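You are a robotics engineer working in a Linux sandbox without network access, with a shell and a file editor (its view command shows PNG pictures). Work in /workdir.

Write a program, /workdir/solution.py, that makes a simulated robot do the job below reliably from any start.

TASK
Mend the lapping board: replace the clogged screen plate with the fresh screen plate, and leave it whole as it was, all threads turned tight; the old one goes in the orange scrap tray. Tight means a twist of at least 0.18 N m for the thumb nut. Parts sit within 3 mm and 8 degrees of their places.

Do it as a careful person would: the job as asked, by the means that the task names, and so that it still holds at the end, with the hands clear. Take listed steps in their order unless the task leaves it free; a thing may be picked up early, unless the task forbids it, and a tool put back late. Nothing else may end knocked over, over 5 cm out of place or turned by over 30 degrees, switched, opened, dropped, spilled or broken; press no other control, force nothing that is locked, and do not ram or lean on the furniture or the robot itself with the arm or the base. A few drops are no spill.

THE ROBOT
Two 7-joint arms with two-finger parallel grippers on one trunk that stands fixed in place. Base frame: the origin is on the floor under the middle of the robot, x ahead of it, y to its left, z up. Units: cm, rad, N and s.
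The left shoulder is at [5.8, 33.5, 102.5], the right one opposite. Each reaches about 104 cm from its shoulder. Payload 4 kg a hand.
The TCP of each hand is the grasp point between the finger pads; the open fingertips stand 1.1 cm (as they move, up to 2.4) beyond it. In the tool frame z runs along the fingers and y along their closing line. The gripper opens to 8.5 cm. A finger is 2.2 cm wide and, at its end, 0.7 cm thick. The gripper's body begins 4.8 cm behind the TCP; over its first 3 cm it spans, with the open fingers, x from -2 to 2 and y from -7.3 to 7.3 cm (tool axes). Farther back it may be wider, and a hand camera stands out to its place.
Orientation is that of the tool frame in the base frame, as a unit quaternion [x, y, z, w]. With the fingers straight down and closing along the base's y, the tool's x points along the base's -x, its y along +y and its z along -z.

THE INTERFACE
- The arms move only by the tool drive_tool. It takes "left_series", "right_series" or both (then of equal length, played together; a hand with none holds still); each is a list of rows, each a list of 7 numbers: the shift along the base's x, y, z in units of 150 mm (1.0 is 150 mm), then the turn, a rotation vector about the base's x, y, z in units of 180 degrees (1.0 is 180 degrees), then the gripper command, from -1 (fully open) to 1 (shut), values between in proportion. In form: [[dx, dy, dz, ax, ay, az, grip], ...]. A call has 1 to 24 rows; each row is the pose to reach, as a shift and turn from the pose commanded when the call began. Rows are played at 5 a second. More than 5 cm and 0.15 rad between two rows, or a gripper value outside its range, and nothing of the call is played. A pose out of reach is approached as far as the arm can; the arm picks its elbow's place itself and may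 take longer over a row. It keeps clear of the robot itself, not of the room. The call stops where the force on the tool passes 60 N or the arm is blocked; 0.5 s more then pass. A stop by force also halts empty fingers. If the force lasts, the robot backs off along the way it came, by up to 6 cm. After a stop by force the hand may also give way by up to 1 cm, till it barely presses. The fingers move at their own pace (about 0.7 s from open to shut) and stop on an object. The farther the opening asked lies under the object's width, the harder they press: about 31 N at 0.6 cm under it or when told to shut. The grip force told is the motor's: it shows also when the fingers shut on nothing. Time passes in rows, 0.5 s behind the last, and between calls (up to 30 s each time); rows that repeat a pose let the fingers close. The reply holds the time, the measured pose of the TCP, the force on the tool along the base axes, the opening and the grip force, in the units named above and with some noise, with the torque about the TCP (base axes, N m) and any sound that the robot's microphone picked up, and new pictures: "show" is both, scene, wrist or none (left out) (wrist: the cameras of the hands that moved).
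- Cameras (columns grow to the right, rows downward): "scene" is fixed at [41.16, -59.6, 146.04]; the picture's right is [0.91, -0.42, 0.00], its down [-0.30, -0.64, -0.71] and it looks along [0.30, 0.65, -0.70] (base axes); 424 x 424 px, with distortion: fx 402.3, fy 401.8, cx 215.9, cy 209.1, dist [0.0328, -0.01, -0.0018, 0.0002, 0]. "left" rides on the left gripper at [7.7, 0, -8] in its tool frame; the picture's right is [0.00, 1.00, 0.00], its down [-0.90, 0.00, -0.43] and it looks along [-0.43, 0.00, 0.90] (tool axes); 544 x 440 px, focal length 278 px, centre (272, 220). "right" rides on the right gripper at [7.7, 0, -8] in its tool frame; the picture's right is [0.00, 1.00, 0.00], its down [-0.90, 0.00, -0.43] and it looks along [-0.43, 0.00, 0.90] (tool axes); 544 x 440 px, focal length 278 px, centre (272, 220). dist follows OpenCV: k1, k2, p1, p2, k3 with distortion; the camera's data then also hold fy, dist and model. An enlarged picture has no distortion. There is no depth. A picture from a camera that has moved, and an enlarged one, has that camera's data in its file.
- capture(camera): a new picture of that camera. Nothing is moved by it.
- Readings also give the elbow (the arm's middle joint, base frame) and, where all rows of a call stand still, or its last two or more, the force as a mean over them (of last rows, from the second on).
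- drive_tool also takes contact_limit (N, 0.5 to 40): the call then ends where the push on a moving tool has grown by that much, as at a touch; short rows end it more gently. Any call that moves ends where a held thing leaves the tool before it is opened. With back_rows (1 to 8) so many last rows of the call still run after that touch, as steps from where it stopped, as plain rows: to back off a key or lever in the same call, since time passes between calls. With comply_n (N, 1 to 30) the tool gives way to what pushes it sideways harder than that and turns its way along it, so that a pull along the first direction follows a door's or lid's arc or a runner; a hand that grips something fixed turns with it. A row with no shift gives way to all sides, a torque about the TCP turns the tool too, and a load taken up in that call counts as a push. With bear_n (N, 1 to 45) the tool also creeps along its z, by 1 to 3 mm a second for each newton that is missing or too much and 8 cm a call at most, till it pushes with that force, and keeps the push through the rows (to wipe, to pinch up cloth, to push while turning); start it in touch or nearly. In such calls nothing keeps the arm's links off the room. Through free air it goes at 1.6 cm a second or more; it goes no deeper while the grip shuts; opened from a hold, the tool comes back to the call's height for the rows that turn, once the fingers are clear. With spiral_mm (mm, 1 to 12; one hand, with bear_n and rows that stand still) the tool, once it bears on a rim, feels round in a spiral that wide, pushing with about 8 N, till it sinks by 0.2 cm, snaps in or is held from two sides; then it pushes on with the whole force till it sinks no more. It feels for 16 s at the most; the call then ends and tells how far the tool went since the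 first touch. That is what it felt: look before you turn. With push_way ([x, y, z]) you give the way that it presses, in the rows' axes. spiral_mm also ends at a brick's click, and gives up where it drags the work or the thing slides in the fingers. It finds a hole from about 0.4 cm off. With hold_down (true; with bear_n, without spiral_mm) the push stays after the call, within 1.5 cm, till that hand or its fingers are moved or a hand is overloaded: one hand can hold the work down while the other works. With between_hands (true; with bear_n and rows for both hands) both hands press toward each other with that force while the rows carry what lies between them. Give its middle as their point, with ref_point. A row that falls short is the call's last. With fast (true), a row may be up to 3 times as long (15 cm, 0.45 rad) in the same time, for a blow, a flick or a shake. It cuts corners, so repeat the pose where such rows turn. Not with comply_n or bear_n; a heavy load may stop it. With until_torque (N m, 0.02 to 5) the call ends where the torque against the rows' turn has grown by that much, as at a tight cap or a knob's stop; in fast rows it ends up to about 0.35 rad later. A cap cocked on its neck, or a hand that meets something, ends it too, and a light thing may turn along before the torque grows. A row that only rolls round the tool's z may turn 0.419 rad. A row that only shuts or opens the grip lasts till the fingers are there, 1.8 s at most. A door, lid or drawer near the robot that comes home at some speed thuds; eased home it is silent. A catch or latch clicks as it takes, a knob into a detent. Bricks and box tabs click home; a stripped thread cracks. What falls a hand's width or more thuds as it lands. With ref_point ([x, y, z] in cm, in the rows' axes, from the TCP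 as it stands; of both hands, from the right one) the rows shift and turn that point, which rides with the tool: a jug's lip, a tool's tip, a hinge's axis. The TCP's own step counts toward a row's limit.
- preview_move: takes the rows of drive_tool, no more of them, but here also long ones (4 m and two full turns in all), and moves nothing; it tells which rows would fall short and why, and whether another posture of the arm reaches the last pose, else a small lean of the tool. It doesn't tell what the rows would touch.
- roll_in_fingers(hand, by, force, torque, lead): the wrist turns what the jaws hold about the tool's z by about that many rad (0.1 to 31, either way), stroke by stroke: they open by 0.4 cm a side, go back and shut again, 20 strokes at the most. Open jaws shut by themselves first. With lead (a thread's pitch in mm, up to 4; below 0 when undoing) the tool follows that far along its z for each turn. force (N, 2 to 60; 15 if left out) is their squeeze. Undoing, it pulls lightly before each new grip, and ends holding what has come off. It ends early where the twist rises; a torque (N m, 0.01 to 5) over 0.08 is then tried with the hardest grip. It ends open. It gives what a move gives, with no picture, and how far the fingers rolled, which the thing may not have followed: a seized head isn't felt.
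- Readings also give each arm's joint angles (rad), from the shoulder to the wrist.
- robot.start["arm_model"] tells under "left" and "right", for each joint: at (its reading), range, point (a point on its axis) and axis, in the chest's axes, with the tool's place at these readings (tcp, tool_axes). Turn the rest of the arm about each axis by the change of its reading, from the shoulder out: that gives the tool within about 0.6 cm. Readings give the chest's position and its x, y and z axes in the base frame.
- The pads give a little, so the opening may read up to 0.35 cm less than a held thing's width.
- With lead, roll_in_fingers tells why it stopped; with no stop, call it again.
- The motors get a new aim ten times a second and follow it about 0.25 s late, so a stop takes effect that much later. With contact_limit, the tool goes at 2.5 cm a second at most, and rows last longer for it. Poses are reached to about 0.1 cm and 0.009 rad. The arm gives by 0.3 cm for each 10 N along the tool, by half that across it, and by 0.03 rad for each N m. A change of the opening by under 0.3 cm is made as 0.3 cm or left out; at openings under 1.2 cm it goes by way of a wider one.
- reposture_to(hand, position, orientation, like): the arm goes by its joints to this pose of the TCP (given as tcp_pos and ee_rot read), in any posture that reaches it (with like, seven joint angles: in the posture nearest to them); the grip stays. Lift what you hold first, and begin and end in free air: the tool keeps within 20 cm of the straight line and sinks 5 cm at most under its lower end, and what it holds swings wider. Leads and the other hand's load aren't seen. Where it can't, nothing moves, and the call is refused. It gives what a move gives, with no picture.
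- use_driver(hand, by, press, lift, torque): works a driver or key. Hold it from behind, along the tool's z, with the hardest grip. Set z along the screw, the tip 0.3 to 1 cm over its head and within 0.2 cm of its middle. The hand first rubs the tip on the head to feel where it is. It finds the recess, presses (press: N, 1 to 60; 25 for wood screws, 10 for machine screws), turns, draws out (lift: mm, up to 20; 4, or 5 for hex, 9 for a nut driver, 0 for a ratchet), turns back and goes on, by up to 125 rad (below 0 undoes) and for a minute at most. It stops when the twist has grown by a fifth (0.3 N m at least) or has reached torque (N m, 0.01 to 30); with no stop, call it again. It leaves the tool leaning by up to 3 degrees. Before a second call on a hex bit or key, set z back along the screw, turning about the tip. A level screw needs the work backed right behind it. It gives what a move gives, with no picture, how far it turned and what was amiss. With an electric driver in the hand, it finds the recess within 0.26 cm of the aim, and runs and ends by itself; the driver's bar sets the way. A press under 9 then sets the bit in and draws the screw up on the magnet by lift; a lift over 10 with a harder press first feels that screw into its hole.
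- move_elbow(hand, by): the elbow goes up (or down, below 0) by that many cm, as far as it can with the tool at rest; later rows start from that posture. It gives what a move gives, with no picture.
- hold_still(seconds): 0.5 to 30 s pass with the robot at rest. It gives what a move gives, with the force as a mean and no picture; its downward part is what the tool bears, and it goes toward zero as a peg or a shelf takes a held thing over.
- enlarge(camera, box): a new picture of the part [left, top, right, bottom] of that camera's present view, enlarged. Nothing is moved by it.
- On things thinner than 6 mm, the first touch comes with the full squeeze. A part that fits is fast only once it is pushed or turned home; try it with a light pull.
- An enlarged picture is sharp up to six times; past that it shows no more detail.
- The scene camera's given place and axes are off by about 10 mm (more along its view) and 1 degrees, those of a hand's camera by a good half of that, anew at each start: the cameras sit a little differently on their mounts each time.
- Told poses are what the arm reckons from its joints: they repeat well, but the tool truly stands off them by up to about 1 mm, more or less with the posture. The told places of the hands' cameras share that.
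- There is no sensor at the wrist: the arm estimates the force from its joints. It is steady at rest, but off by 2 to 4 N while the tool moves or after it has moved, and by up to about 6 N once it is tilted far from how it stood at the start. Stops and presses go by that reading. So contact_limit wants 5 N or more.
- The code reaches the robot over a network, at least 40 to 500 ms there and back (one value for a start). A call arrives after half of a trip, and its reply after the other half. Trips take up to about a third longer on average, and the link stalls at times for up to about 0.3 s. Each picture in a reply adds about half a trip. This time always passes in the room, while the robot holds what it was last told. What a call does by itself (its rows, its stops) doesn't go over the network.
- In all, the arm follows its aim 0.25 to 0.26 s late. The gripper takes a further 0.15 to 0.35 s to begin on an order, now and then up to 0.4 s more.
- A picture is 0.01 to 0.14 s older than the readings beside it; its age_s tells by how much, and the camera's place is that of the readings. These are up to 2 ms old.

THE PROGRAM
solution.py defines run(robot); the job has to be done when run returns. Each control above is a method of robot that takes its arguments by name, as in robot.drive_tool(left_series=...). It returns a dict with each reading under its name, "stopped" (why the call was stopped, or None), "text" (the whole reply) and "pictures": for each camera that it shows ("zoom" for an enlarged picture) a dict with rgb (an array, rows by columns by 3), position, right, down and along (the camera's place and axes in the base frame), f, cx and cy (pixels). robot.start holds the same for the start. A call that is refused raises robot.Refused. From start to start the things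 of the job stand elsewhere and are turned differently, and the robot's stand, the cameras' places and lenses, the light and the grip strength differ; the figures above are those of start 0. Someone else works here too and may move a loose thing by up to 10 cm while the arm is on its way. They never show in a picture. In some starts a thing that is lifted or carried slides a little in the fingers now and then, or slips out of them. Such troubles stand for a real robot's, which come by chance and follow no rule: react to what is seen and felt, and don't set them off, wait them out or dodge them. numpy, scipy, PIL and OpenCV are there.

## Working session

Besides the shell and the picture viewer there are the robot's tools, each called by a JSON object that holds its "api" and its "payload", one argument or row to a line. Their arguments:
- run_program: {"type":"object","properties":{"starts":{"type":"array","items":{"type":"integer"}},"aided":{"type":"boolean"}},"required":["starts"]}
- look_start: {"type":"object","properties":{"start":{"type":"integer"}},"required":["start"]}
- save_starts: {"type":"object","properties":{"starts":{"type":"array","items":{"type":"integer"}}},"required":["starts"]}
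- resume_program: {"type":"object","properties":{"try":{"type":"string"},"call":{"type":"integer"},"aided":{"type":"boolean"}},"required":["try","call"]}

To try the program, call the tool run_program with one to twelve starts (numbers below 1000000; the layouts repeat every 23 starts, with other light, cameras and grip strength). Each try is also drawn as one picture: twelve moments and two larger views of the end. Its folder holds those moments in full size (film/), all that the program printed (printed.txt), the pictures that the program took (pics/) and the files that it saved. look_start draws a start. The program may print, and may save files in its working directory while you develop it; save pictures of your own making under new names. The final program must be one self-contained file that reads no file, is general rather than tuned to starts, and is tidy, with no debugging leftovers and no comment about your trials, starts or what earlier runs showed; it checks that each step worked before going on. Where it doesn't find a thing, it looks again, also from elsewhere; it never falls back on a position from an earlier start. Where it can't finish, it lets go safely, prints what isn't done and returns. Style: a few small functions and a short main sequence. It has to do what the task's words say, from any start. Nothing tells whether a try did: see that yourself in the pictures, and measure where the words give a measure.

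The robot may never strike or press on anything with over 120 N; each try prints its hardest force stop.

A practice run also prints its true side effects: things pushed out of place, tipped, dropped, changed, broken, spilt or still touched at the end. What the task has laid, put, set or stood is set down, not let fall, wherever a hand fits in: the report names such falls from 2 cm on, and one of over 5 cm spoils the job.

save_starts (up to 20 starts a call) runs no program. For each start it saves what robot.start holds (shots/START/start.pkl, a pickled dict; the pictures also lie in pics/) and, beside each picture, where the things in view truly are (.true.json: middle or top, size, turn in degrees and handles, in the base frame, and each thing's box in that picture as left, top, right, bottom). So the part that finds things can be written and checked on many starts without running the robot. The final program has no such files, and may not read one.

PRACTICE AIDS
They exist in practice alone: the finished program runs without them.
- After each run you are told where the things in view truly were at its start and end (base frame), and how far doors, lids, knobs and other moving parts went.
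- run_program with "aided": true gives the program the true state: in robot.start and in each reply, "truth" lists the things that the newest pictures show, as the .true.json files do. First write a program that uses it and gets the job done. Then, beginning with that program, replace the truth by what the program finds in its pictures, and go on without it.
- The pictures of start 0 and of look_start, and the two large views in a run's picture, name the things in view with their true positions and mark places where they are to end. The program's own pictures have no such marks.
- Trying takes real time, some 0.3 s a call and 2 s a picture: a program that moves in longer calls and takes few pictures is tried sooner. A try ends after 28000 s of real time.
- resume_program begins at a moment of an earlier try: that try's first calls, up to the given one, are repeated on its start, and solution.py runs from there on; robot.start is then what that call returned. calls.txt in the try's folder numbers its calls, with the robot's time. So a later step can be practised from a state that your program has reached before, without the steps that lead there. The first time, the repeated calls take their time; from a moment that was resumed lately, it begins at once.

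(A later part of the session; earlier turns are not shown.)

View /workdir/m1.png

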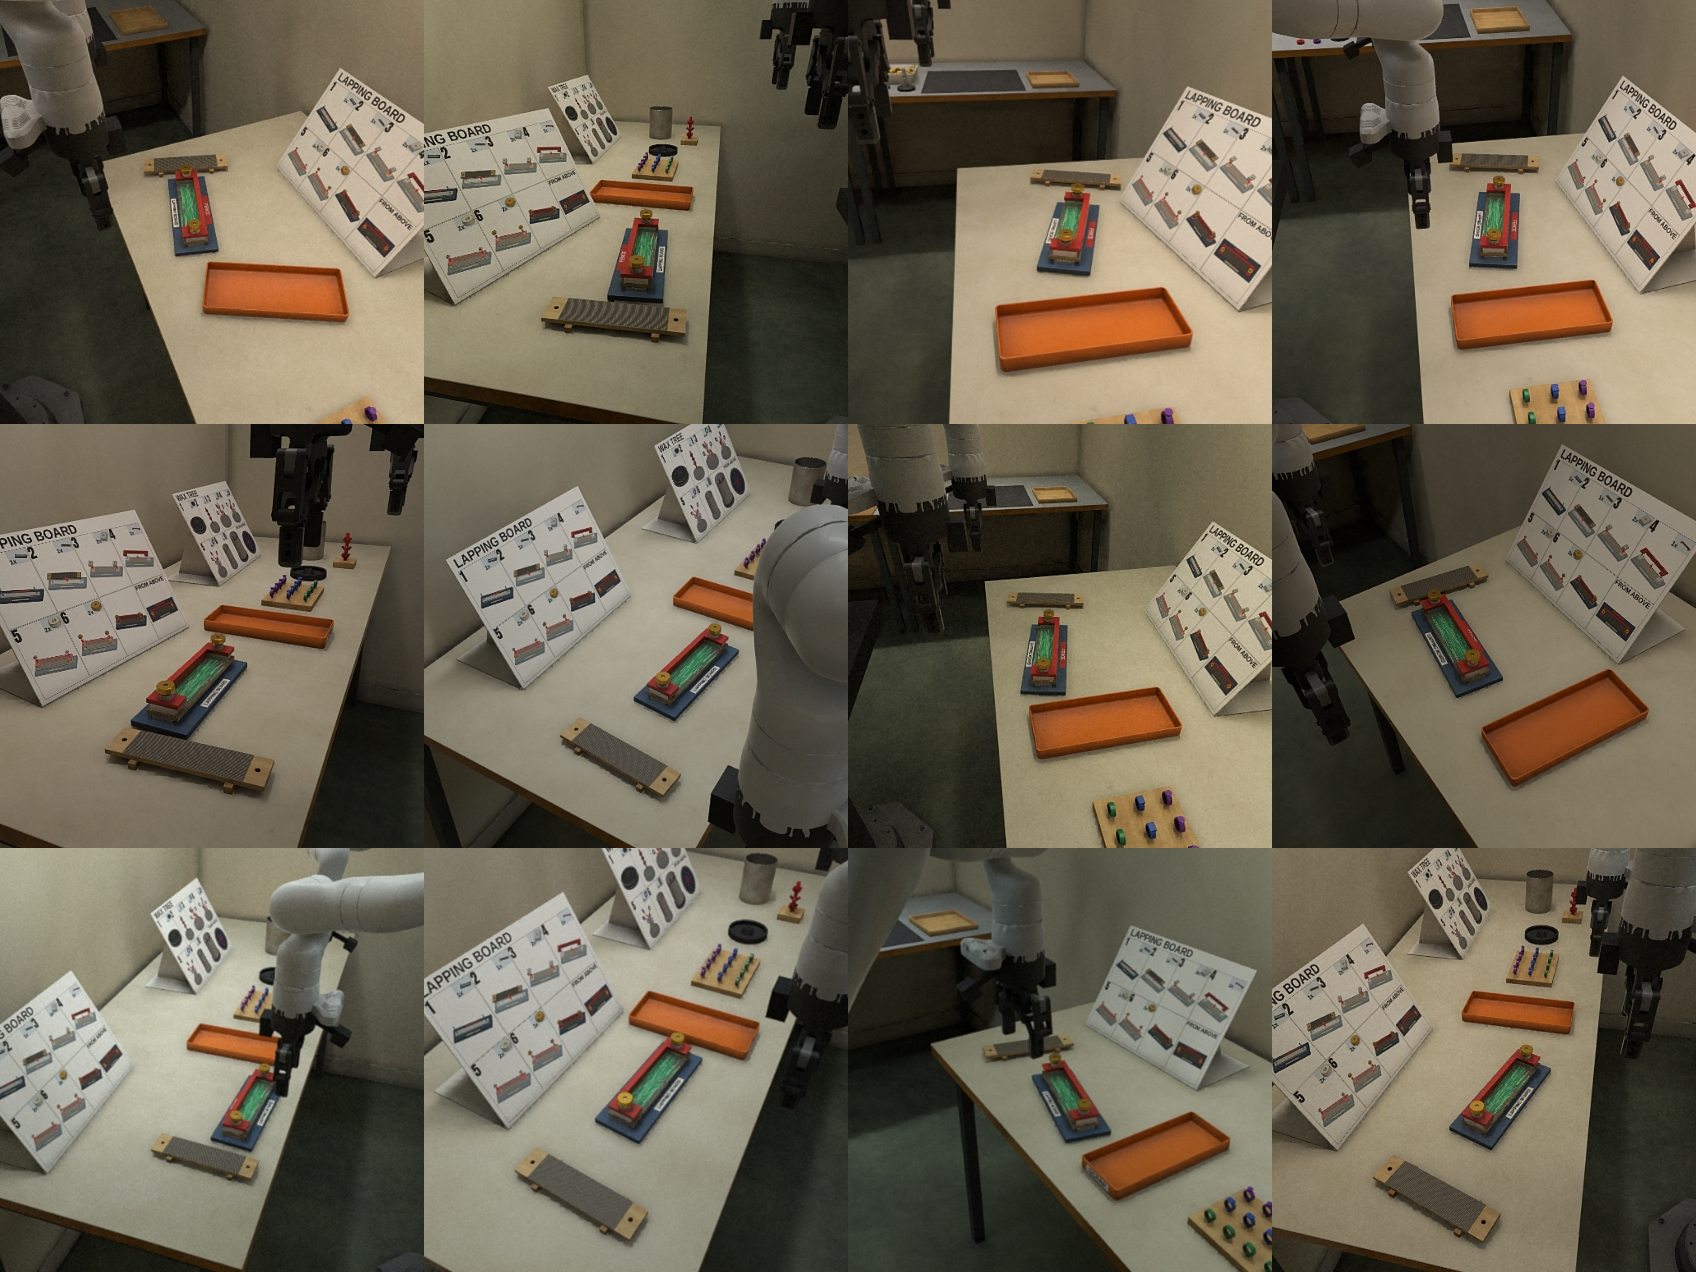

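```bash
cd /workdir; cat > solution.py <<'E'
import numpy as np
from scipy.spatial.transform import Rotation as Rot
from PIL import Image

def run(robot):
    st={'r':robot.start}
    def pose(h):
        r=st['r']; return np.array(r[h+'_tcp_pos']), Rot.from_quat(r[h+'_ee_rot'])
    def move(h,p,R,grip=-1):
        p0,R0=pose(h)
        d=np.array(p)-p0; rv=(R*R0.inv()).as_rotvec()
        n=int(max(np.linalg.norm(d)/4,np.linalg.norm(rv)/0.13,1))+1
        rows=[list(d*(i+1)/n/15)+list(rv*(i+1)/n/np.pi)+[grip] for i in range(n)]
        st['r']=robot.drive_tool(**{h+'_series':rows})
        print(st['r']['text'])
    down=Rot.from_quat([0,1,0,0])
    def save(name,r,k):
        Image.fromarray(r['pictures'][k]['rgb']).save(name+'.png')
    # sheet
    move('left',[62,8,105],Rot.from_euler('y',-0.5)*down)
    r=robot.capture(camera='left'); save('sheet',r,'left'); print(r['text'])
    move('left',[68,7.5,100],Rot.from_euler('y',0.0)*down)
    r=robot.capture(camera='left'); save('top',r,'left')
    move('left',[68,7.5,92],Rot.from_euler('z',-0.28)*Rot.from_euler('y',0.44)*down)
    r=robot.capture(camera='left'); save('top2',r,'left')
    r=robot.enlarge(camera='left',box=[100,120,280,300]); save('top2a',r,'zoom'); print(r['text']); print({k:(v if k!='rgb' else v.shape) for k,v in r['pictures']['zoom'].items()})
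    r=robot.enlarge(camera='left',box=[280,120,460,300]); save('top2b',r,'zoom')
    move('left',[58,9.5,88],Rot.from_euler('z',-0.28)*Rot.from_euler('y',-0.5)*down)
    r=robot.capture(camera='left'); save('side',r,'left')
    r=robot.enlarge(camera='scene',box=[280,65,424,280]); save('sheet2',r,'zoom')
    r=robot.enlarge(camera='scene',box=[150,150,250,260]); save('b2',r,'zoom')
E
```

```text
(no output)
```

{"api": "run_program", "payload": {
  "starts": [0],
  "aided": true
}}

```text
start 0: the program ran to its end; ended at 13 s after 12 calls; force stops 0; side effects: none; picture: runs/003_start0/film.png
truly, at the start (base frame, cm): lapping board middle [65.9, 7.5, 77.5], turned -106.0 degrees; fresh screen plate middle [71.6, 25.5, 75.6], turned -18.0 degrees; guide fence middle [65.9, 7.5, 78.0], turned -106.0 degrees; screen clamp middle [68.7, 17.1, 77.6], turned -106.0 degrees; nylon collar middle [68.7, 17.1, 79.4], turned -106.0 degrees; screen clamp middle [63.1, -2.1, 77.6], turned -106.0 degrees; nylon collar middle [63.1, -2.1, 79.4], turned -106.0 degrees; thumb nut middle [68.7, 17.1, 80.5], turned -106.0 degrees; thumb nut middle [63.1, -2.1, 80.5], turned -106.0 degrees; clogged screen plate middle [65.9, 7.5, 76.6], turned -106.0 degrees; orange scrap tray top [72.6, -21.3, 74.4], turned 62.0 degrees; plate rest middle [71.6, 25.5, 74.6], turned -108.0 degrees; scrap tray middle [72.6, -21.3, 75.4], turned 62.0 degrees
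truly, at the end (base frame, cm): lapping board middle [65.9, 7.5, 77.5], turned -106.0 degrees; fresh screen plate middle [71.6, 25.5, 75.6], turned -18.0 degrees; guide fence middle [65.9, 7.5, 78.0], turned -106.0 degrees; screen clamp middle [68.7, 17.1, 77.6], turned -106.0 degrees; nylon collar middle [68.7, 17.1, 79.4], turned -106.0 degrees; screen clamp middle [63.1, -2.1, 77.6], turned -106.0 degrees; nylon collar middle [63.1, -2.1, 79.4], turned -106.0 degrees; thumb nut middle [68.7, 17.1, 80.5], turned -106.0 degrees; thumb nut middle [63.1, -2.1, 80.5], turned -106.0 degrees; clogged screen plate middle [65.9, 7.5, 76.6], turned -106.0 degrees; orange scrap tray top [72.6, -21.3, 74.4], turned 62.0 degrees; plate rest middle [71.6, 25.5, 74.6], turned -108.0 degrees; scrap tray middle [72.6, -21.3, 75.4], turned 62.0 degrees
, 122.2]
right_tcp_pos: [43.85, -13.85, 105.59]
right_ee_rot: [0.001, 1.0, 0.0, 0.001]
right_wrist_force: [-1.7, -1.1, -0.3]
right_wrist_torque: [0.15, -0.3, 0.04]
right_gripper_width: 8.51
right_grip_force: 0.1
right_joint angles: [-0.009, 0.353, -0.677, 1.48, 0.222, 1.386, 2.463]
right_elbow: [20.1, -33.8, 142.09]
left joints allow a turn about the tool's z of: [0.349, -5.76]
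chest position: [-0.02, 0.0, 102.48]
chest axes: [[1.0, 0.0, 0.0], [0.0, 1.0, 0.0], [0.0, 0.0, 1.0]]
clock: 6.3
left_tcp_pos: [67.88, 7.55, 99.21]
left_ee_rot: [0.012, 1.0, 0.001, -0.02]
left_wrist_force: [-0.9, -1.7, -0.8]
left_wrist_torque: [0.11, -0.25, 0.15]
left_gripper_width: 8.51
left_grip_force: 0.0
left_joint angles: [0.375, 1.185, -0.7, 0.035, 0.677, 1.967, 2.759]
left_elbow: [42.39, 19.4, 118.71]
left hand out of reach, approached as far as the arm can: row 1 (row 1: joint 4 at its end (1 is at the shoulder); short by 1.2 cm and 0.087 rad)
right_tcp_pos: [43.85, -13.86, 105.59]
right_ee_rot: [0.001, 1.0, 0.0, 0.001]
right_wrist_force: [-1.6, -0.8, -1.4]
right_wrist_torque: [0.12, -0.29, 0.03]
right_gripper_width: 8.51
right_grip_force: 0.1
right_joint angles: [-0.009, 0.353, -0.677, 1.48, 0.222, 1.386, 2.463]
right_elbow: [20.1, -33.8, 142.09]
left joints allow a turn about the tool's z of: [0.175, -5.76]
chest position: [-0.02, 0.0, 102.48]
chest axes: [[1.0, 0.0, 0.0], [0.0, 1.0, 0.0], [0.0, 0.0, 1.0]]
2.44 times; it has an f, cx and cy of its own
{'position': array([ 60.55,   7.83, 107.56]), 'right': array([0.0244, 0.9997, 0.0015]), 'down': array([ 0.9193, -0.0232,  0.393 ]), 'along': array([ 0.393 , -0.0082, -0.9196]), 'f': 679.6, 'cx': 472.4, 'cy': 244.4, 'age_s': 0.038, 'rgb': (440, 544, 3)}
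clock: 11.1
left_tcp_pos: [57.97, 9.58, 88.03]
left_ee_rot: [0.136, 0.959, -0.033, 0.248]
left_wrist_force: [1.5, 0.7, -1.9]
left_wrist_torque: [0.03, -0.19, 0.08]
left_gripper_width: 8.51
left_grip_force: 0.0
left_joint angles: [-0.017, 0.668, -0.738, 1.864, 1.26, 0.56, 1.876]
left_elbow: [31.7, 34.12, 135.79]
right_tcp_pos: [43.85, -13.83, 105.58]
right_ee_rot: [0.001, 1.0, 0.001, 0.0]
right_wrist_force: [-1.1, -0.7, -0.9]
right_wrist_torque: [0.1, -0.27, -0.03]
right_gripper_width: 8.51
right_grip_force: 0.0
right_joint angles: [-0.009, 0.353, -0.677, 1.478, 0.222, 1.386, 2.463]
right_elbow: [20.1, -33.8, 142.09]
left joints allow a turn about the tool's z of: [1.222, -6.283]
chest position: [-0.02, 0.0, 102.48]
chest axes: [[1.0, 0.0, 0.0], [0.0, 1.0, 0.0], [0.0, 0.0, 1.0]]
```

```bash
cd /workdir; ls -R runs/003_start0; cat runs/003_start0/calls.txt; cat runs/003_start0/printed.txt | head -70
```

```text
runs/003_start0:
b2.png
calls.txt
film
film.png
pics
printed.txt
sheet.png
sheet2.png
side.png
solution.py
top.png
top2.png
top2a.png
top2b.png

runs/003_start0/film:
00_0s.png
01_0s.png
02_6s.png
03_6s.png
04_6s.png
05_6s.png
06_11s.png
07_11s.png
08_11s.png
09_11s.png
10_13s.png
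11_13s.png

runs/003_start0/pics:
000_left.json
000_left.png
000_right.json
000_right.png
000_scene.json
000_scene.png
002_left.json
002_left.png
004_left.json
004_left.png
007_left.json
007_left.png
008_zoom.json
008_zoom.png
009_zoom.json
009_zoom.png
011_left.json
011_left.png
013_zoom.json
013_zoom.png
014_zoom.json
014_zoom.png
1 2.0 s drive_tool
2 2.3 s capture
3 4.6 s drive_tool
4 4.9 s capture
5 6.3 s drive_tool
6 6.6 s capture
7 7.3 s enlarge
8 7.8 s enlarge
9 11.1 s drive_tool
10 11.4 s capture
11 11.9 s enlarge
12 12.4 s enlarge
clock: 2.0
left_tcp_pos: [62.0, 7.99, 105.04]
left_ee_rot: [0.0, 0.969, -0.001, 0.249]
left_wrist_force: [-0.3, 1.1, -1.0]
left_wrist_torque: [-0.16, -0.26, 0.07]
left_gripper_width: 8.51
left_grip_force: 0.1
left_joint angles: [0.106, 0.539, -0.733, 1.386, 0.789, 1.044, 2.133]
left_elbow: [27.2, 31.41, 138.79]
right_tcp_pos: [43.85, -13.85, 105.58]
right_ee_rot: [0.001, 1.0, 0.001, 0.001]
right_wrist_force: [-0.8, 0.5, -0.7]
right_wrist_torque: [-0.09, -0.14, 0.01]
right_gripper_width: 8.51
right_grip_force: 0.1
right_joint angles: [-0.009, 0.353, -0.677, 1.48, 0.222, 1.386, 2.463]
right_elbow: [20.1, -33.8, 142.09]
left joints allow a turn about the tool's z of: [1.047, -6.283]
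chest position: [-0.02, 0.0, 102.48]
chest axes: [[1.0, 0.0, 0.0], [0.0, 1.0, 0.0], [0.0, 0.0, 1.0]]
taken
clock: 4.6
left_tcp_pos: [67.97, 7.44, 99.95]
left_ee_rot: [0.001, 1.0, 0.0, 0.0]
left_wrist_force: [-1.0, -1.6, -0.2]
left_wrist_torque: [0.23, -0.38, 0.16]
left_gripper_width: 8.51
left_grip_force: 0.0
left_joint angles: [0.312, 1.093, -0.707, 0.271, 0.641, 1.836, 2.651]
left_elbow: [41.6, 22.3, 122.2]
right_tcp_pos: [43.85, -13.85, 105.59]
right_ee_rot: [0.001, 1.0, 0.0, 0.001]
right_wrist_force: [-1.7, -1.1, -0.3]
right_wrist_torque: [0.15, -0.3, 0.04]
right_gripper_width: 8.51
right_grip_force: 0.1
right_joint angles: [-0.009, 0.353, -0.677, 1.48, 0.222, 1.386, 2.463]
right_elbow: [20.1, -33.8, 142.09]
left joints allow a turn about the tool's z of: [0.349, -5.76]
chest position: [-0.02, 0.0, 102.48]
chest axes: [[1.0, 0.0, 0.0], [0.0, 1.0, 0.0], [0.0, 0.0, 1.0]]
clock: 6.3
left_tcp_pos: [67.88, 7.55, 99.21]
left_ee_rot: [0.012, 1.0, 0.001, -0.02]
left_wrist_force: [-0.9, -1.7, -0.8]
left_wrist_torque: [0.11, -0.25, 0.15]
left_gripper_width: 8.51
left_grip_force: 0.0
left_joint angles: [0.375, 1.185, -0.7, 0.035, 0.677, 1.967, 2.759]
left_elbow: [42.39, 19.4, 118.71]
left hand out of reach, approached as far as the arm can: row 1 (row 1: joint 4 at its end (1 is at the shoulder); short by 1.2 cm and 0.087 rad)
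right_tcp_pos: [43.85, -13.86, 105.59]
right_ee_rot: [0.001, 1.0, 0.0, 0.001]
right_wrist_force: [-1.6, -0.8, -1.4]
right_wrist_torque: [0.12, -0.29, 0.03]
right_gripper_width: 8.51
right_grip_force: 0.1
right_joint angles: [-0.009, 0.353, -0.677, 1.48, 0.222, 1.386, 2.463]
right_elbow: [20.1, -33.8, 142.09]
left joints allow a turn about the tool's z of: [0.175, -5.76]
chest position: [-0.02, 0.0, 102.48]
chest axes: [[1.0, 0.0, 0.0], [0.0, 1.0, 0.0], [0.0, 0.0, 1.0]]
2.44 times; it has an f, cx and cy of its own
{'position': array([ 60.55,   7.83, 107.56]), 'right': array([0.0244, 0.9997, 0.0015]), 'down': array([ 0.9193, -0.0232,  0.393 ]), 'along': array([ 0.393 , -0.0082, -0.9196]), 'f': 679.6, 'cx': 472.4, 'cy': 244.4, 'age_s': 0.038, 'rgb': (440, 544, 3)}
clock: 11.1
left_tcp_pos: [57.97, 9.58, 88.03]
left_ee_rot: [0.136, 0.959, -0.033, 0.248]
left_wrist_force: [1.5, 0.7, -1.9]
left_wrist_torque: [0.03, -0.19, 0.08]
left_gripper_width: 8.51
```

View /workdir/runs/003_start0/film.png

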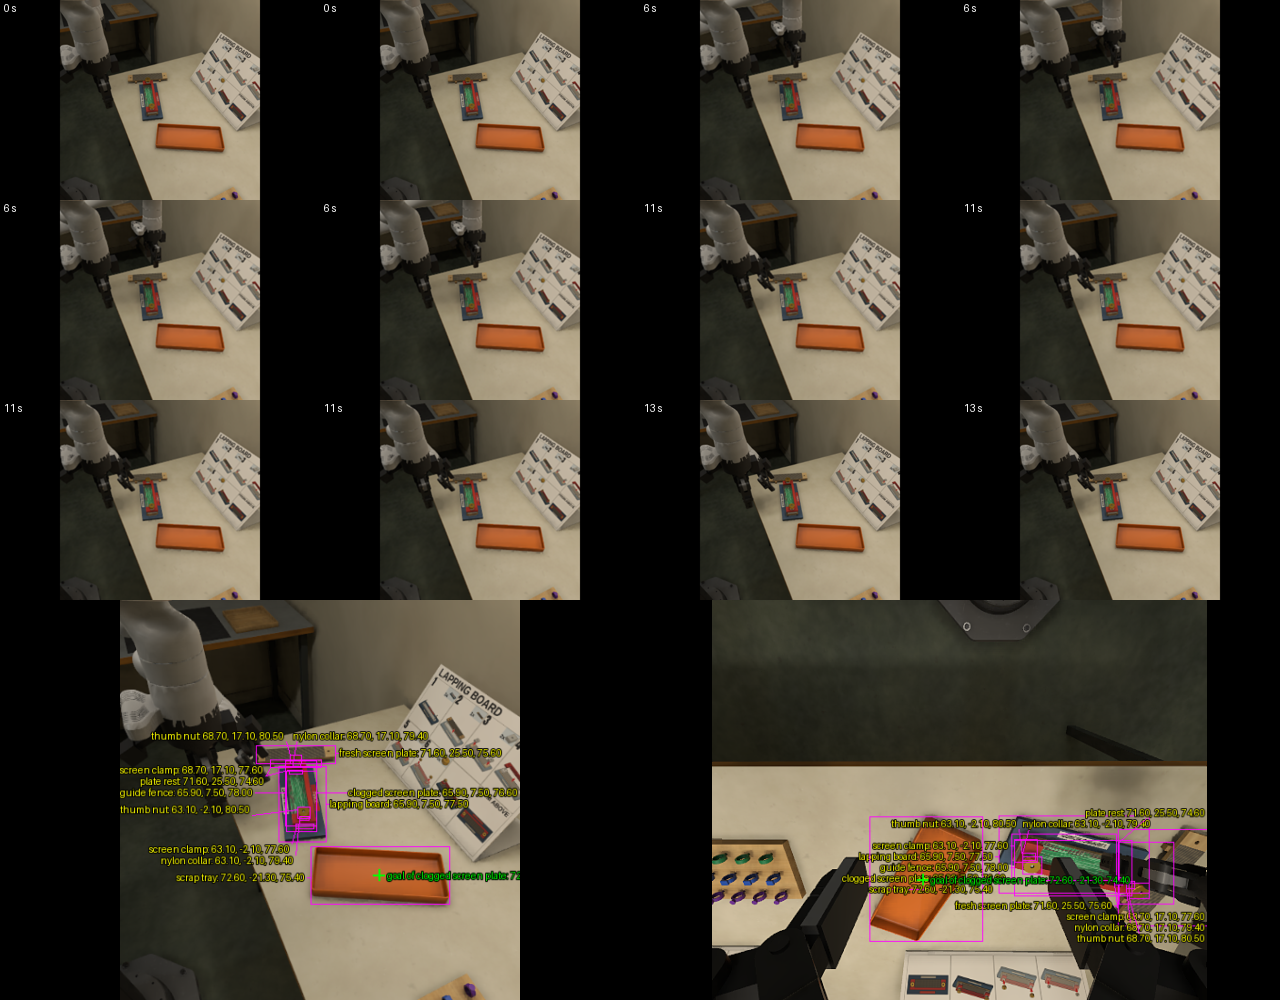

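View /workdir/runs/003_start0/sheet.png

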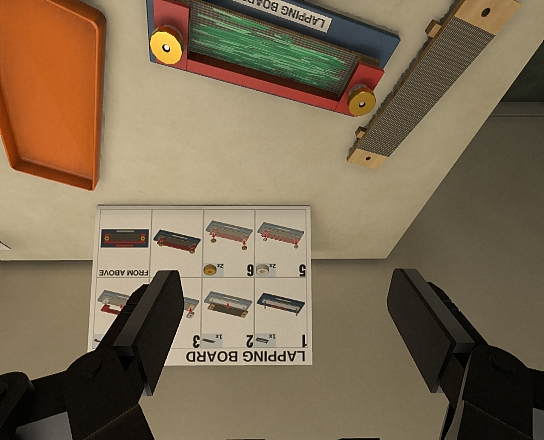

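View /workdir/runs/003_start0/top.png

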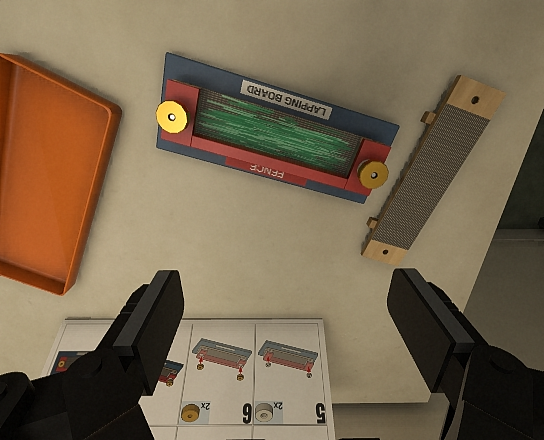

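View /workdir/runs/003_start0/side.png

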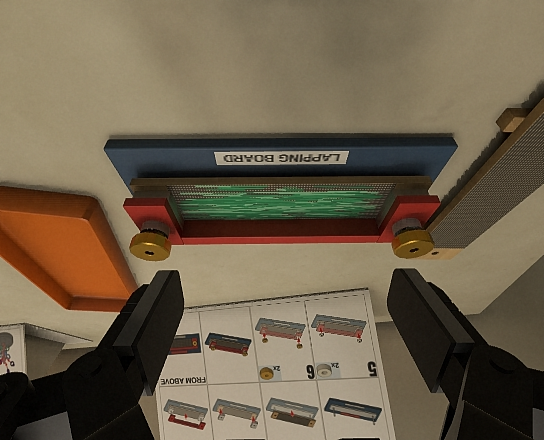

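View /workdir/runs/003_start0/b2.png

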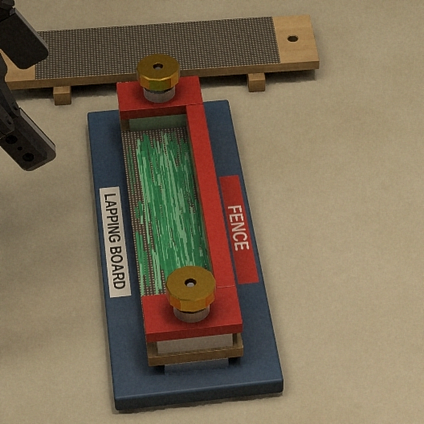

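```bash
cd /workdir; mkdir -p dev; cat > dev/base.py <<'E'
import numpy as np, json, pickle
from scipy.spatial.transform import Rotation as Rot
from PIL import Image
DOWN=Rot.from_quat([0,1,0,0])
def ori(yaw=0,pitch=0,roll=0):
    return Rot.from_euler('z',yaw)*Rot.from_euler('y',pitch)*Rot.from_euler('x',roll)*DOWN
def gcmd(w): return float(np.clip(1-2*w/8.5,-1,1))
class B:
    def __init__(s,robot):
        s.robot=robot; s.r=robot.start; s.g={'left':-1,'right':-1}; s.truth=robot.start.get('truth')
    def upd(s,r,tag='',h=None):
        if 'left_tcp_pos' in r: s.r=r
        if r.get('truth'): s.truth=r['truth']
        if h:
            extra=[l for l in r['text'].split('\n') if not any(l.startswith(k) for k in ('clock','left_','right_','chest'))]
            print(f"[{tag}] t={r['clock']} {h} p={r[h+'_tcp_pos']} q={r[h+'_ee_rot']} F={r[h+'_wrist_force']} T={r[h+'_wrist_torque']} w={r[h+'_gripper_width']} gf={r[h+'_grip_force']} j={r[h+'_joint angles']} stop={r['stopped']} {extra}")
        return r
    def pose(s,h):
        return np.array(s.r[h+'_tcp_pos']), Rot.from_quat(s.r[h+'_ee_rot'])
    def move(s,h,p=None,R=None,w=None,step=4,tag='move',hold=0,**kw):
        p0,R0=s.pose(h)
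        if w is not None: s.g[h]=gcmd(w)
        d=np.zeros(3) if p is None else np.array(p)-p0
        rv=np.zeros(3) if R is None else (R*R0.inv()).as_rotvec()
        n=int(max(np.linalg.norm(d)/step,np.linalg.norm(rv)/0.13))+1
        if n+hold>24:
            s.move(h,p0+d/2,Rot.from_rotvec(rv/2)*R0,step=step,tag=tag); return s.move(h,p,R,step=step,tag=tag,hold=hold,**kw)
        rows=[[float(v) for v in list(d*(i+1)/n/15)+list(rv*(i+1)/n/np.pi)+[s.g[h]]] for i in range(n)]
        rows+=[rows[-1]]*hold
        return s.upd(s.robot.drive_tool(**{h+'_series':rows},**kw),tag,h)
    def cap(s,name,c,box=None):
        r=s.robot.capture(camera=c) if box is None else s.robot.enlarge(camera=c,box=[float(v) for v in box])
        s.upd(r)
        p=r['pictures'][c if box is None else 'zoom']
        Image.fromarray(p['rgb']).save(name+'.png')
        pickle.dump((p,{k:v for k,v in s.r.items() if k not in('pictures',)},r.get('truth')),open(name+'.pkl','wb'))
        return p
    def zoom(s,name,c,P,half):
        p,R=s.pose(c); M=R.as_matrix()
        C=p+M@[7.7,0,-8]; d=M.T@(np.array(P)-C)
        z=d@[-.431,0,.902]; u=272+278*d[1]/z; v=220+278*(d@[-.902,0,-.431])/z
        hw=278*half/z
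        return s.cap(name,c,[u-hw*544/440,v-hw,u+hw*544/440,v+hw])
    def things(s,name):
        t=s.truth['things'] if isinstance(s.truth,dict) else s.truth
        return [x for x in t if x['name']==name]
E
cat > dev/e1.py <<'E'
def run(robot):
    b=B(robot)
    print(robot.start['truth'])
    b.move('left',[70,8,100],ori(0,-0.7))
    b.cap('s0','left')
    b.cap('s1','left',[60,60,250,214]); b.cap('s2','left',[190,60,380,214]);b.cap('s3','left',[60,170,250,324]); b.cap('s4','left',[190,170,380,324])
    y=np.radians(-16)
    b.move('left',[68.7,17.1,88],ori(y),w=5)
    b.cap('n0','left'); b.zoom('n1','left',[68.7,17.1,80],3)
    b.move('left',[68.7,17.1,81.6],ori(y),contact_limit=6)
    b.cap('n2','left')
    b.move('left',w=2.0,hold=4)
    b.cap('n3','left')
    for i in range(3):
        r=b.upd(robot.roll_in_fingers(hand='left',by=-20,lead=-1.0),'roll','left')
        b.cap('n4_%d'%i,'left'); print(b.things('thumb nut'),b.things('lapping board'))
        if r['left_grip_force']>5: break
E
cat dev/base.py dev/e1.py > solution.py
```

```text
(no output)
```

{"api": "run_program", "payload": {
  "starts": [0],
  "aided": true
}}

```text
start 0: the program ran to its end; ended at 222 s after 19 calls; force stops 0; side effects: none; picture: runs/004_start0/film.png
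truly, at the start (base frame, cm): lapping board middle [65.9, 7.5, 77.5], turned -106.0 degrees; fresh screen plate middle [71.6, 25.5, 75.6], turned -18.0 degrees; guide fence middle [65.9, 7.5, 78.0], turned -106.0 degrees; screen clamp middle [68.7, 17.1, 77.6], turned -106.0 degrees; nylon collar middle [68.7, 17.1, 79.4], turned -106.0 degrees; screen clamp middle [63.1, -2.1, 77.6], turned -106.0 degrees; nylon collar middle [63.1, -2.1, 79.4], turned -106.0 degrees; thumb nut middle [68.7, 17.1, 80.5], turned -106.0 degrees; thumb nut middle [63.1, -2.1, 80.5], turned -106.0 degrees; clogged screen plate middle [65.9, 7.5, 76.6], turned -106.0 degrees; orange scrap tray top [72.6, -21.3, 74.4], turned 62.0 degrees; plate rest middle [71.6, 25.5, 74.6], turned -108.0 degrees; scrap tray middle [72.6, -21.3, 75.4], turned 62.0 degrees
truly, at the end (base frame, cm): lapping board middle [65.9, 7.5, 77.5], turned -106.0 degrees; fresh screen plate middle [71.6, 25.5, 75.6], turned -18.0 degrees; guide fence middle [65.9, 7.5, 78.0], turned -106.0 degrees; screen clamp middle [68.7, 17.1, 77.6], turned -106.0 degrees; nylon collar middle [68.7, 17.1, 79.4], turned -106.0 degrees; screen clamp middle [63.1, -2.1, 77.6], turned -106.0 degrees; nylon collar middle [63.1, -2.1, 79.4], turned -106.0 degrees; thumb nut middle [68.7, 17.1, 81.1], turned 71.0 degrees; thumb nut middle [63.1, -2.1, 80.5], turned -106.0 degrees; clogged screen plate middle [65.9, 7.5, 76.6], turned -106.0 degrees; orange scrap tray top [72.6, -21.3, 74.4], turned 62.0 degrees; plate rest middle [71.6, 25.5, 74.6], turned -108.0 degrees; scrap tray middle [72.6, -21.3, 75.4], turned 62.0 degrees; lapping board leaflet middle [104.3, -6.0, 87.3], turned -91.0 degrees
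None ["left joints allow a turn about the tool's z of: [0.349, -6.283]"]
[move] t=12.7 left p=[68.8, 17.05, 81.6] q=[0.14, 0.99, 0.003, 0.001] F=[-0.2, -0.4, 1.3] T=[0.0, -0.1, 0.18] w=5.05 gf=0.0 j=[-0.04, 1.161, -0.857, 0.927, 0.801, 1.33, 2.789] stop=None ["left joints allow a turn about the tool's z of: [0.349, -6.283]"]
[move] t=15.6 left p=[68.85, 17.19, 81.63] q=[0.139, 0.99, 0.004, 0.001] F=[1.4, 1.4, 0.4] T=[0.07, -0.06, 0.2] w=2.87 gf=30.1 j=[-0.042, 1.161, -0.855, 0.927, 0.803, 1.33, 2.789] stop=None ["left joints allow a turn about the tool's z of: [0.349, -6.283]"]
[roll] t=79.3 left p=[68.79, 17.17, 81.86] q=[0.543, 0.84, -0.002, -0.001] F=[-1.3, -0.7, 0.3] T=[0.03, -0.38, 0.05] w=4.22 gf=0.1 j=[0.391, 1.028, 0.379, 0.953, -0.347, 1.218, -2.058] stop=None ['fingers rolled: -14.835', 'strokes: 5']
[{'name': 'thumb nut', 'centre': [68.7, 17.1, 80.8], 'size': [2.9, 2.9, 1.5], 'yaw': 23.0, 'tilt': 0, 'foot_top_z': [80.0, 81.5]}, {'name': 'thumb nut', 'centre': [63.1, -2.1, 80.5], 'size': [2.9, 2.9, 1.5], 'yaw': -106.0, 'tilt': 0, 'foot_top_z': [79.8, 81.3]}] [{'name': 'lapping board', 'centre': [65.9, 7.5, 77.5], 'size': [26.2, 10.0, 7.0], 'yaw': -106.0, 'tilt': 0, 'foot_top_z': [74.0, 81.0]}]
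[roll] t=150.7 left p=[68.73, 17.26, 82.14] q=[0.133, 0.991, 0.002, 0.002] F=[-0.5, -1.2, -0.3] T=[0.21, -0.12, -0.01] w=4.22 gf=0.2 j=[0.475, 1.045, 0.588, 0.974, -0.525, 1.246, -2.847] stop=None ['fingers rolled: -13.439', 'strokes: 5']
[{'name': 'thumb nut', 'centre': [68.7, 17.1, 81.0], 'size': [2.9, 2.9, 1.5], 'yaw': 72.0, 'tilt': 0, 'foot_top_z': [80.2, 81.7]}, {'name': 'thumb nut', 'centre': [63.1, -2.1, 80.5], 'size': [2.9, 2.9, 1.5], 'yaw': -106.0, 'tilt': 0, 'foot_top_z': [79.8, 81.3]}] [{'name': 'lapping board', 'centre': [65.9, 7.5, 77.5], 'size': [26.2, 10.0, 7.0], 'yaw': -106.0, 'tilt': 0, 'foot_top_z': [74.0, 81.0]}]
[roll] t=221.9 left p=[68.75, 17.26, 82.41] q=[0.132, 0.991, 0.001, 0.003] F=[-0.8, 0.0, 1.3] T=[0.17, -0.22, 0.12] w=4.22 gf=0.1 j=[0.476, 1.044, 0.593, 0.972, -0.532, 1.253, -2.845] stop=None ['fingers rolled: -12.566', 'strokes: 5']
[{'name': 'thumb nut', 'centre': [68.7, 17.1, 81.1], 'size': [2.9, 2.9, 1.5], 'yaw': 71.0, 'tilt': 0, 'foot_top_z': [80.4, 81.9]}, {'name': 'thumb nut', 'centre': [63.1, -2.1, 80.5], 'size': [2.9, 2.9, 1.5], 'yaw': -106.0, 'tilt': 0, 'foot_top_z': [79.8, 81.3]}] [{'name': 'lapping board', 'centre': [65.9, 7.5, 77.5], 'size': [26.2, 10.0, 7.0], 'yaw': -106.0, 'tilt': 0, 'foot_top_z': [74.0, 81.0]}]
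```

```bash
cd /workdir; cat > dev/mont.py <<'E'
import sys,numpy as np
from PIL import Image
# mont.py out cols [r] files...
out=sys.argv[1]; cols=int(sys.argv[2]); fs=sys.argv[3:]
rot=False; sc=1
while fs[0] in('r','h'):
    if fs[0]=='r': rot=True
    else: sc=0.6
    fs=fs[1:]
ims=[Image.open(f).convert('RGB') for f in fs]
if rot: ims=[i.rotate(180) for i in ims]
if sc!=1: ims=[i.resize((int(i.width*sc),int(i.height*sc)),Image.LANCZOS) for i in ims]
w=max(i.width for i in ims); h=max(i.height for i in ims)
M=Image.new('RGB',(w*cols,h*((len(ims)+cols-1)//cols)))
for k,i in enumerate(ims): M.paste(i,(k%cols*w,k//cols*h))
M.save(out)
E
cd runs/004_start0; python3 ../../dev/mont.py /workdir/m.png 3 r s0.png s4.png s3.png n0.png s2.png s1.png;  python3 ../../dev/mont.py /workdir/m2.png 3 n1.png n2.png n3.png n4_0.png n4_1.png n4_2.png
```

```text
(no output)
```

View /workdir/m.png

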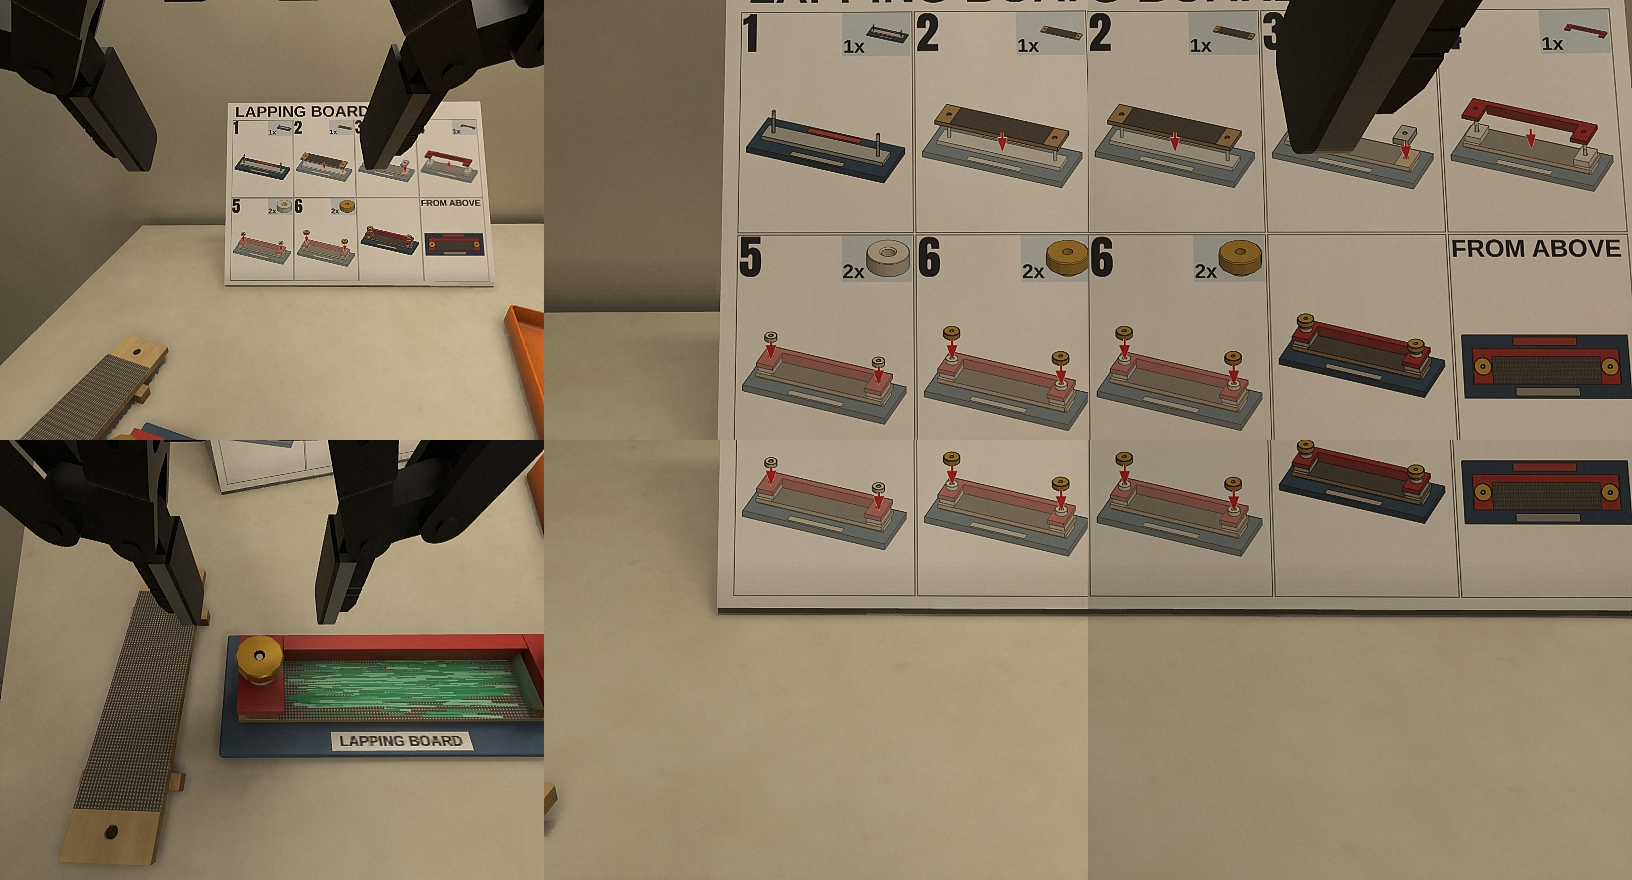

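View /workdir/m2.png

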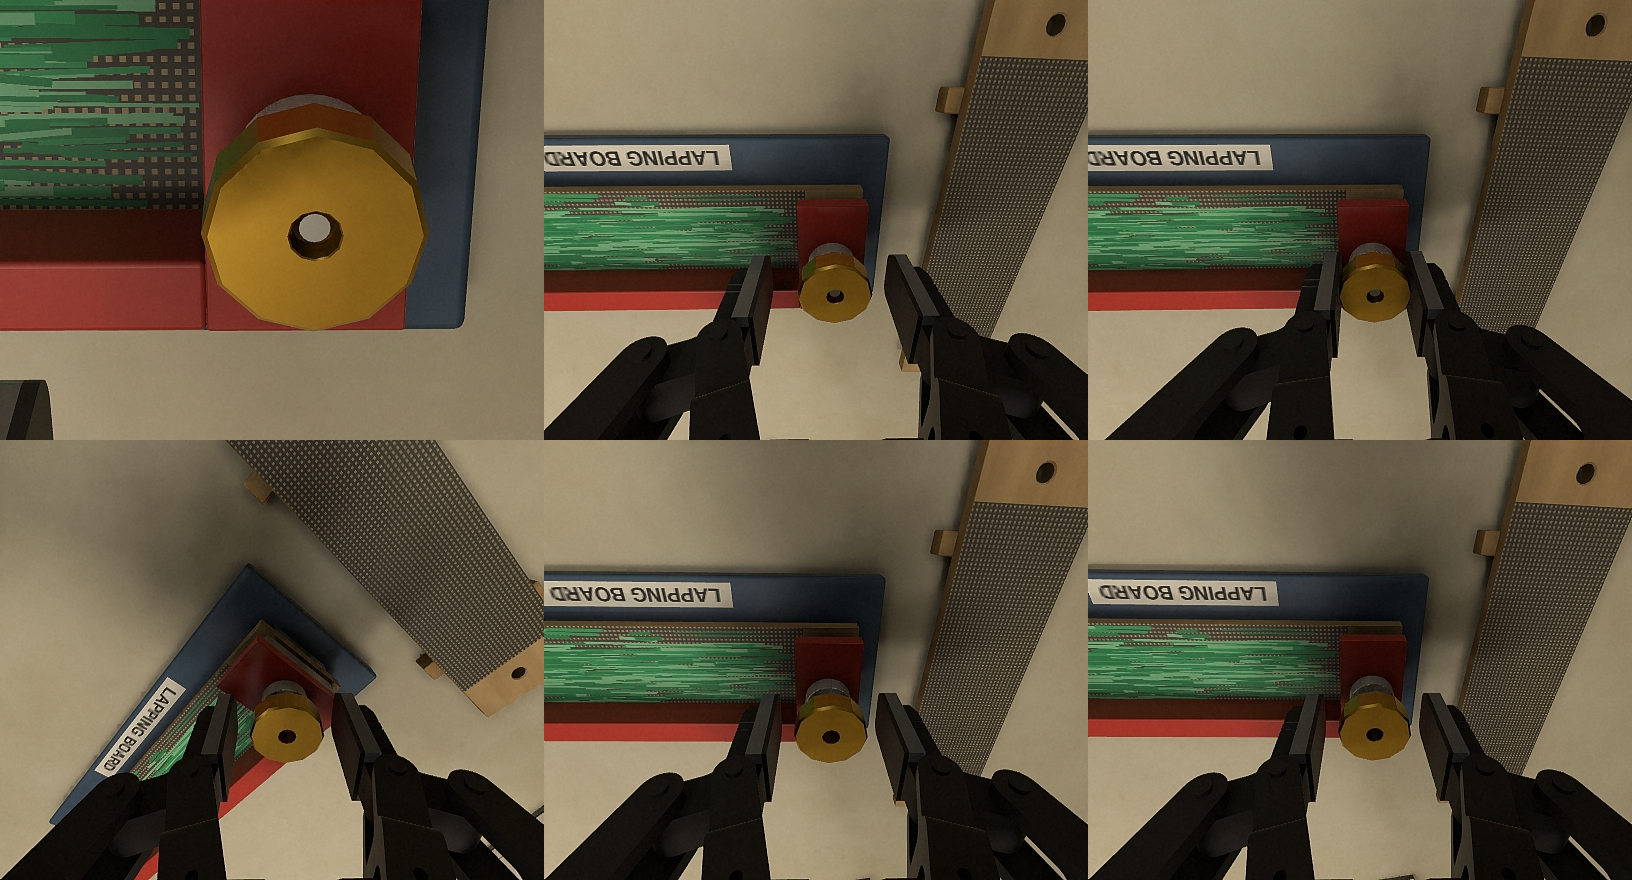

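```bash
cd /workdir; cat runs/004_start0/calls.txt | tail -8; ls -l --time-style=full-iso runs/004_start0/*.pkl | awk '{print $7,$9}'; cat > dev/e2.py <<'E'
def run(robot):
    b=B(robot)
    for i in range(5):
        r=b.upd(robot.roll_in_fingers(hand='left',by=-20,lead=-1.0),'roll','left')
        b.cap('n4_%d'%i,'left'); print([(t['centre'],t['yaw'],t['tilt']) for t in b.things('thumb nut')])
        if r['left_grip_force']>5: break
    b.g['left']=gcmd(2.0)
    p,R=b.pose('left')
    b.move('left',p+[0,0,2],step=0.5)
    b.cap('u0','left'); b.zoom('u1','left',[68.7,17.1,82],3.5)
    print([(t['centre'],t['yaw'],t['tilt']) for t in b.things('thumb nut')])
    b.move('left',[57,17,82],ori(-0.28))
    b.cap('u2','left'); b.zoom('u3','left',[68.7,17.1,79],3.5)
    b.move('left',[57,17,76.5])
    b.move('left',[57,17,74.5],contact_limit=5,step=0.3)
    b.cap('u4','left')
    print([(t['centre'],t['yaw'],t['tilt']) for t in b.things('thumb nut')])
    b.move('left',w=4.5,hold=3)
    b.move('left',[57,17,85])
    b.cap('u5','left')
    print([(t['centre'],t['yaw'],t['tilt']) for t in b.things('thumb nut')])
E
cat dev/base.py dev/e2.py > solution.py
```

```text
12 15.6 s drive_tool
13 15.9 s capture
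14 79.3 s roll_in_fingers
15 79.6 s capture
16 150.7 s roll_in_fingers
17 150.9 s capture
18 221.9 s roll_in_fingers
19 222.2 s capture
00:49:35.537419837 runs/004_start0/n0.pkl
00:49:36.510851629 runs/004_start0/n1.pkl
00:49:40.078398406 runs/004_start0/n2.pkl
00:49:45.694590261 runs/004_start0/n3.pkl
00:51:52.121233306 runs/004_start0/n4_0.pkl
00:53:59.097176857 runs/004_start0/n4_1.pkl
00:55:58.585576735 runs/004_start0/n4_2.pkl
00:49:30.077979252 runs/004_start0/s0.pkl
00:49:30.961910669 runs/004_start0/s1.pkl
00:49:31.791397250 runs/004_start0/s2.pkl
00:49:32.719430935 runs/004_start0/s3.pkl
00:49:33.481481089 runs/004_start0/s4.pkl
```

{"api": "resume_program", "payload": {
  "try": "004_start0",
  "call": 19,
  "aided": true
}}

```text
start 0: the program crashed; ended at 614 s after 16 calls; force stops 0; side effects: lp nut0 is still touched; picture: runs/005_start0/film.png
truly, at the start (base frame, cm): lapping board middle [65.9, 7.5, 77.5], turned -106.0 degrees; fresh screen plate middle [71.6, 25.5, 75.6], turned -18.0 degrees; guide fence middle [65.9, 7.5, 78.0], turned -106.0 degrees; screen clamp middle [68.7, 17.1, 77.6], turned -106.0 degrees; nylon collar middle [68.7, 17.1, 79.4], turned -106.0 degrees; screen clamp middle [63.1, -2.1, 77.6], turned -106.0 degrees; nylon collar middle [63.1, -2.1, 79.4], turned -106.0 degrees; thumb nut middle [68.7, 17.1, 80.5], turned -106.0 degrees; thumb nut middle [63.1, -2.1, 80.5], turned -106.0 degrees; clogged screen plate middle [65.9, 7.5, 76.6], turned -106.0 degrees; orange scrap tray top [72.6, -21.3, 74.4], turned 62.0 degrees; plate rest middle [71.6, 25.5, 74.6], turned -108.0 degrees; scrap tray middle [72.6, -21.3, 75.4], turned 62.0 degrees
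truly, at the end (base frame, cm): lapping board middle [65.9, 7.5, 77.5], turned -106.0 degrees; fresh screen plate middle [71.6, 25.5, 75.6], turned -18.0 degrees; guide fence middle [65.9, 7.5, 78.0], turned -106.0 degrees; screen clamp middle [68.7, 17.1, 77.6], turned -106.0 degrees; nylon collar middle [68.7, 17.1, 79.4], turned -106.0 degrees; screen clamp middle [63.1, -2.1, 77.6], turned -106.0 degrees; nylon collar middle [63.1, -2.1, 79.4], turned -106.0 degrees; thumb nut middle [56.8, 16.9, 79.7], turned -110.0 degrees; thumb nut middle [63.1, -2.1, 80.5], turned -106.0 degrees; clogged screen plate middle [65.9, 7.5, 76.6], turned -106.0 degrees; orange scrap tray top [72.6, -21.3, 74.4], turned 62.0 degrees; plate rest middle [71.6, 25.5, 74.6], turned -108.0 degrees; scrap tray middle [72.6, -21.3, 75.4], turned 62.0 degrees
, 0.003] F=[-0.1, -0.8, -0.9] T=[0.3, -0.11, 0.25] w=4.29 gf=0.0 j=[0.262, 0.993, 0.051, 0.962, -0.052, 1.183, -0.422] stop=None ['fingers rolled: -9.512', 'strokes: 9']
[([68.7, 17.1, 81.1], 73.0, 0), ([63.1, -2.1, 80.5], -106.0, 0)]
[roll] t=527.6 left p=[68.75, 17.29, 82.88] q=[0.17, 0.985, 0.001, 0.007] F=[-0.8, -1.5, -1.5] T=[0.13, -0.3, 0.23] w=4.36 gf=0.1 j=[0.48, 1.031, 0.595, 0.984, -0.529, 1.244, -2.766] stop=None ['fingers rolled: -12.06', 'strokes: 6']
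[([68.7, 17.1, 81.1], 73.0, 0), ([63.1, -2.1, 80.5], -106.0, 0)]
[roll] t=603.7 left p=[68.62, 17.27, 82.89] q=[0.993, -0.119, 0.007, 0.0] F=[0.3, 0.6, -1.5] T=[0.04, -0.24, 0.05] w=4.36 gf=0.0 j=[0.229, 0.986, -0.042, 0.974, 0.042, 1.169, -0.03] stop=None ['fingers rolled: -6.423', 'strokes: 7']
[([68.7, 17.1, 81.1], 73.0, 0), ([63.1, -2.1, 80.5], -106.0, 0)]
[move] t=606.1 left p=[68.61, 17.28, 84.89] q=[0.993, -0.119, 0.007, 0.0] F=[-0.5, -0.3, -2.1] T=[0.04, -0.39, 0.02] w=2.87 gf=26.0 j=[0.229, 0.965, -0.044, 0.951, 0.04, 1.211, -0.028] stop=None ["left joints allow a turn about the tool's z of: [3.491, -3.491]"]
[([68.8, 17.1, 82.6], 73.0, 1), ([63.1, -2.1, 80.5], -106.0, 0)]
[move] t=612.8 left p=[57.0, 16.97, 82.07] q=[0.14, 0.99, 0.0, 0.003] F=[-1.4, -0.6, -1.3] T=[0.07, -0.29, 0.06] w=2.87 gf=25.4 j=[0.695, 0.843, 0.693, 1.515, -0.6, 0.998, -2.698] stop=None ["left joints allow a turn about the tool's z of: [6.283, -0.698]"]
Traceback (most recent call last):
  File "solution.py", line 59, in run
    b.cap('u2','left'); b.zoom('u3','left',[68.7,17.1,79],3.5)
                        ~~~~~~^^^^^^^^^^^^^^^^^^^^^^^^^^^^^^^^
  File "solution.py", line 43, in zoom
    return s.cap(name,c,[u-hw*544/440,v-hw,u+hw*544/440,v+hw])
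           ~~~~~^^^^^^^^^^^^^^^^^^^^^^^^^^^^^^^^^^^^^^^^^^^^^^
  File "solution.py", line 32, in cap
    r=s.robot.capture(camera=c) if box is None else s.robot.enlarge(camera=c,box=[float(v) for v in box])
                                                    ~~~~~~~~~~~~~~~^^^^^^^^^^^^^^^^^^^^^^^^^^^^^^^^^^^^^^
Refused: 460.50445025303526 is not a number from 0 to 440
```

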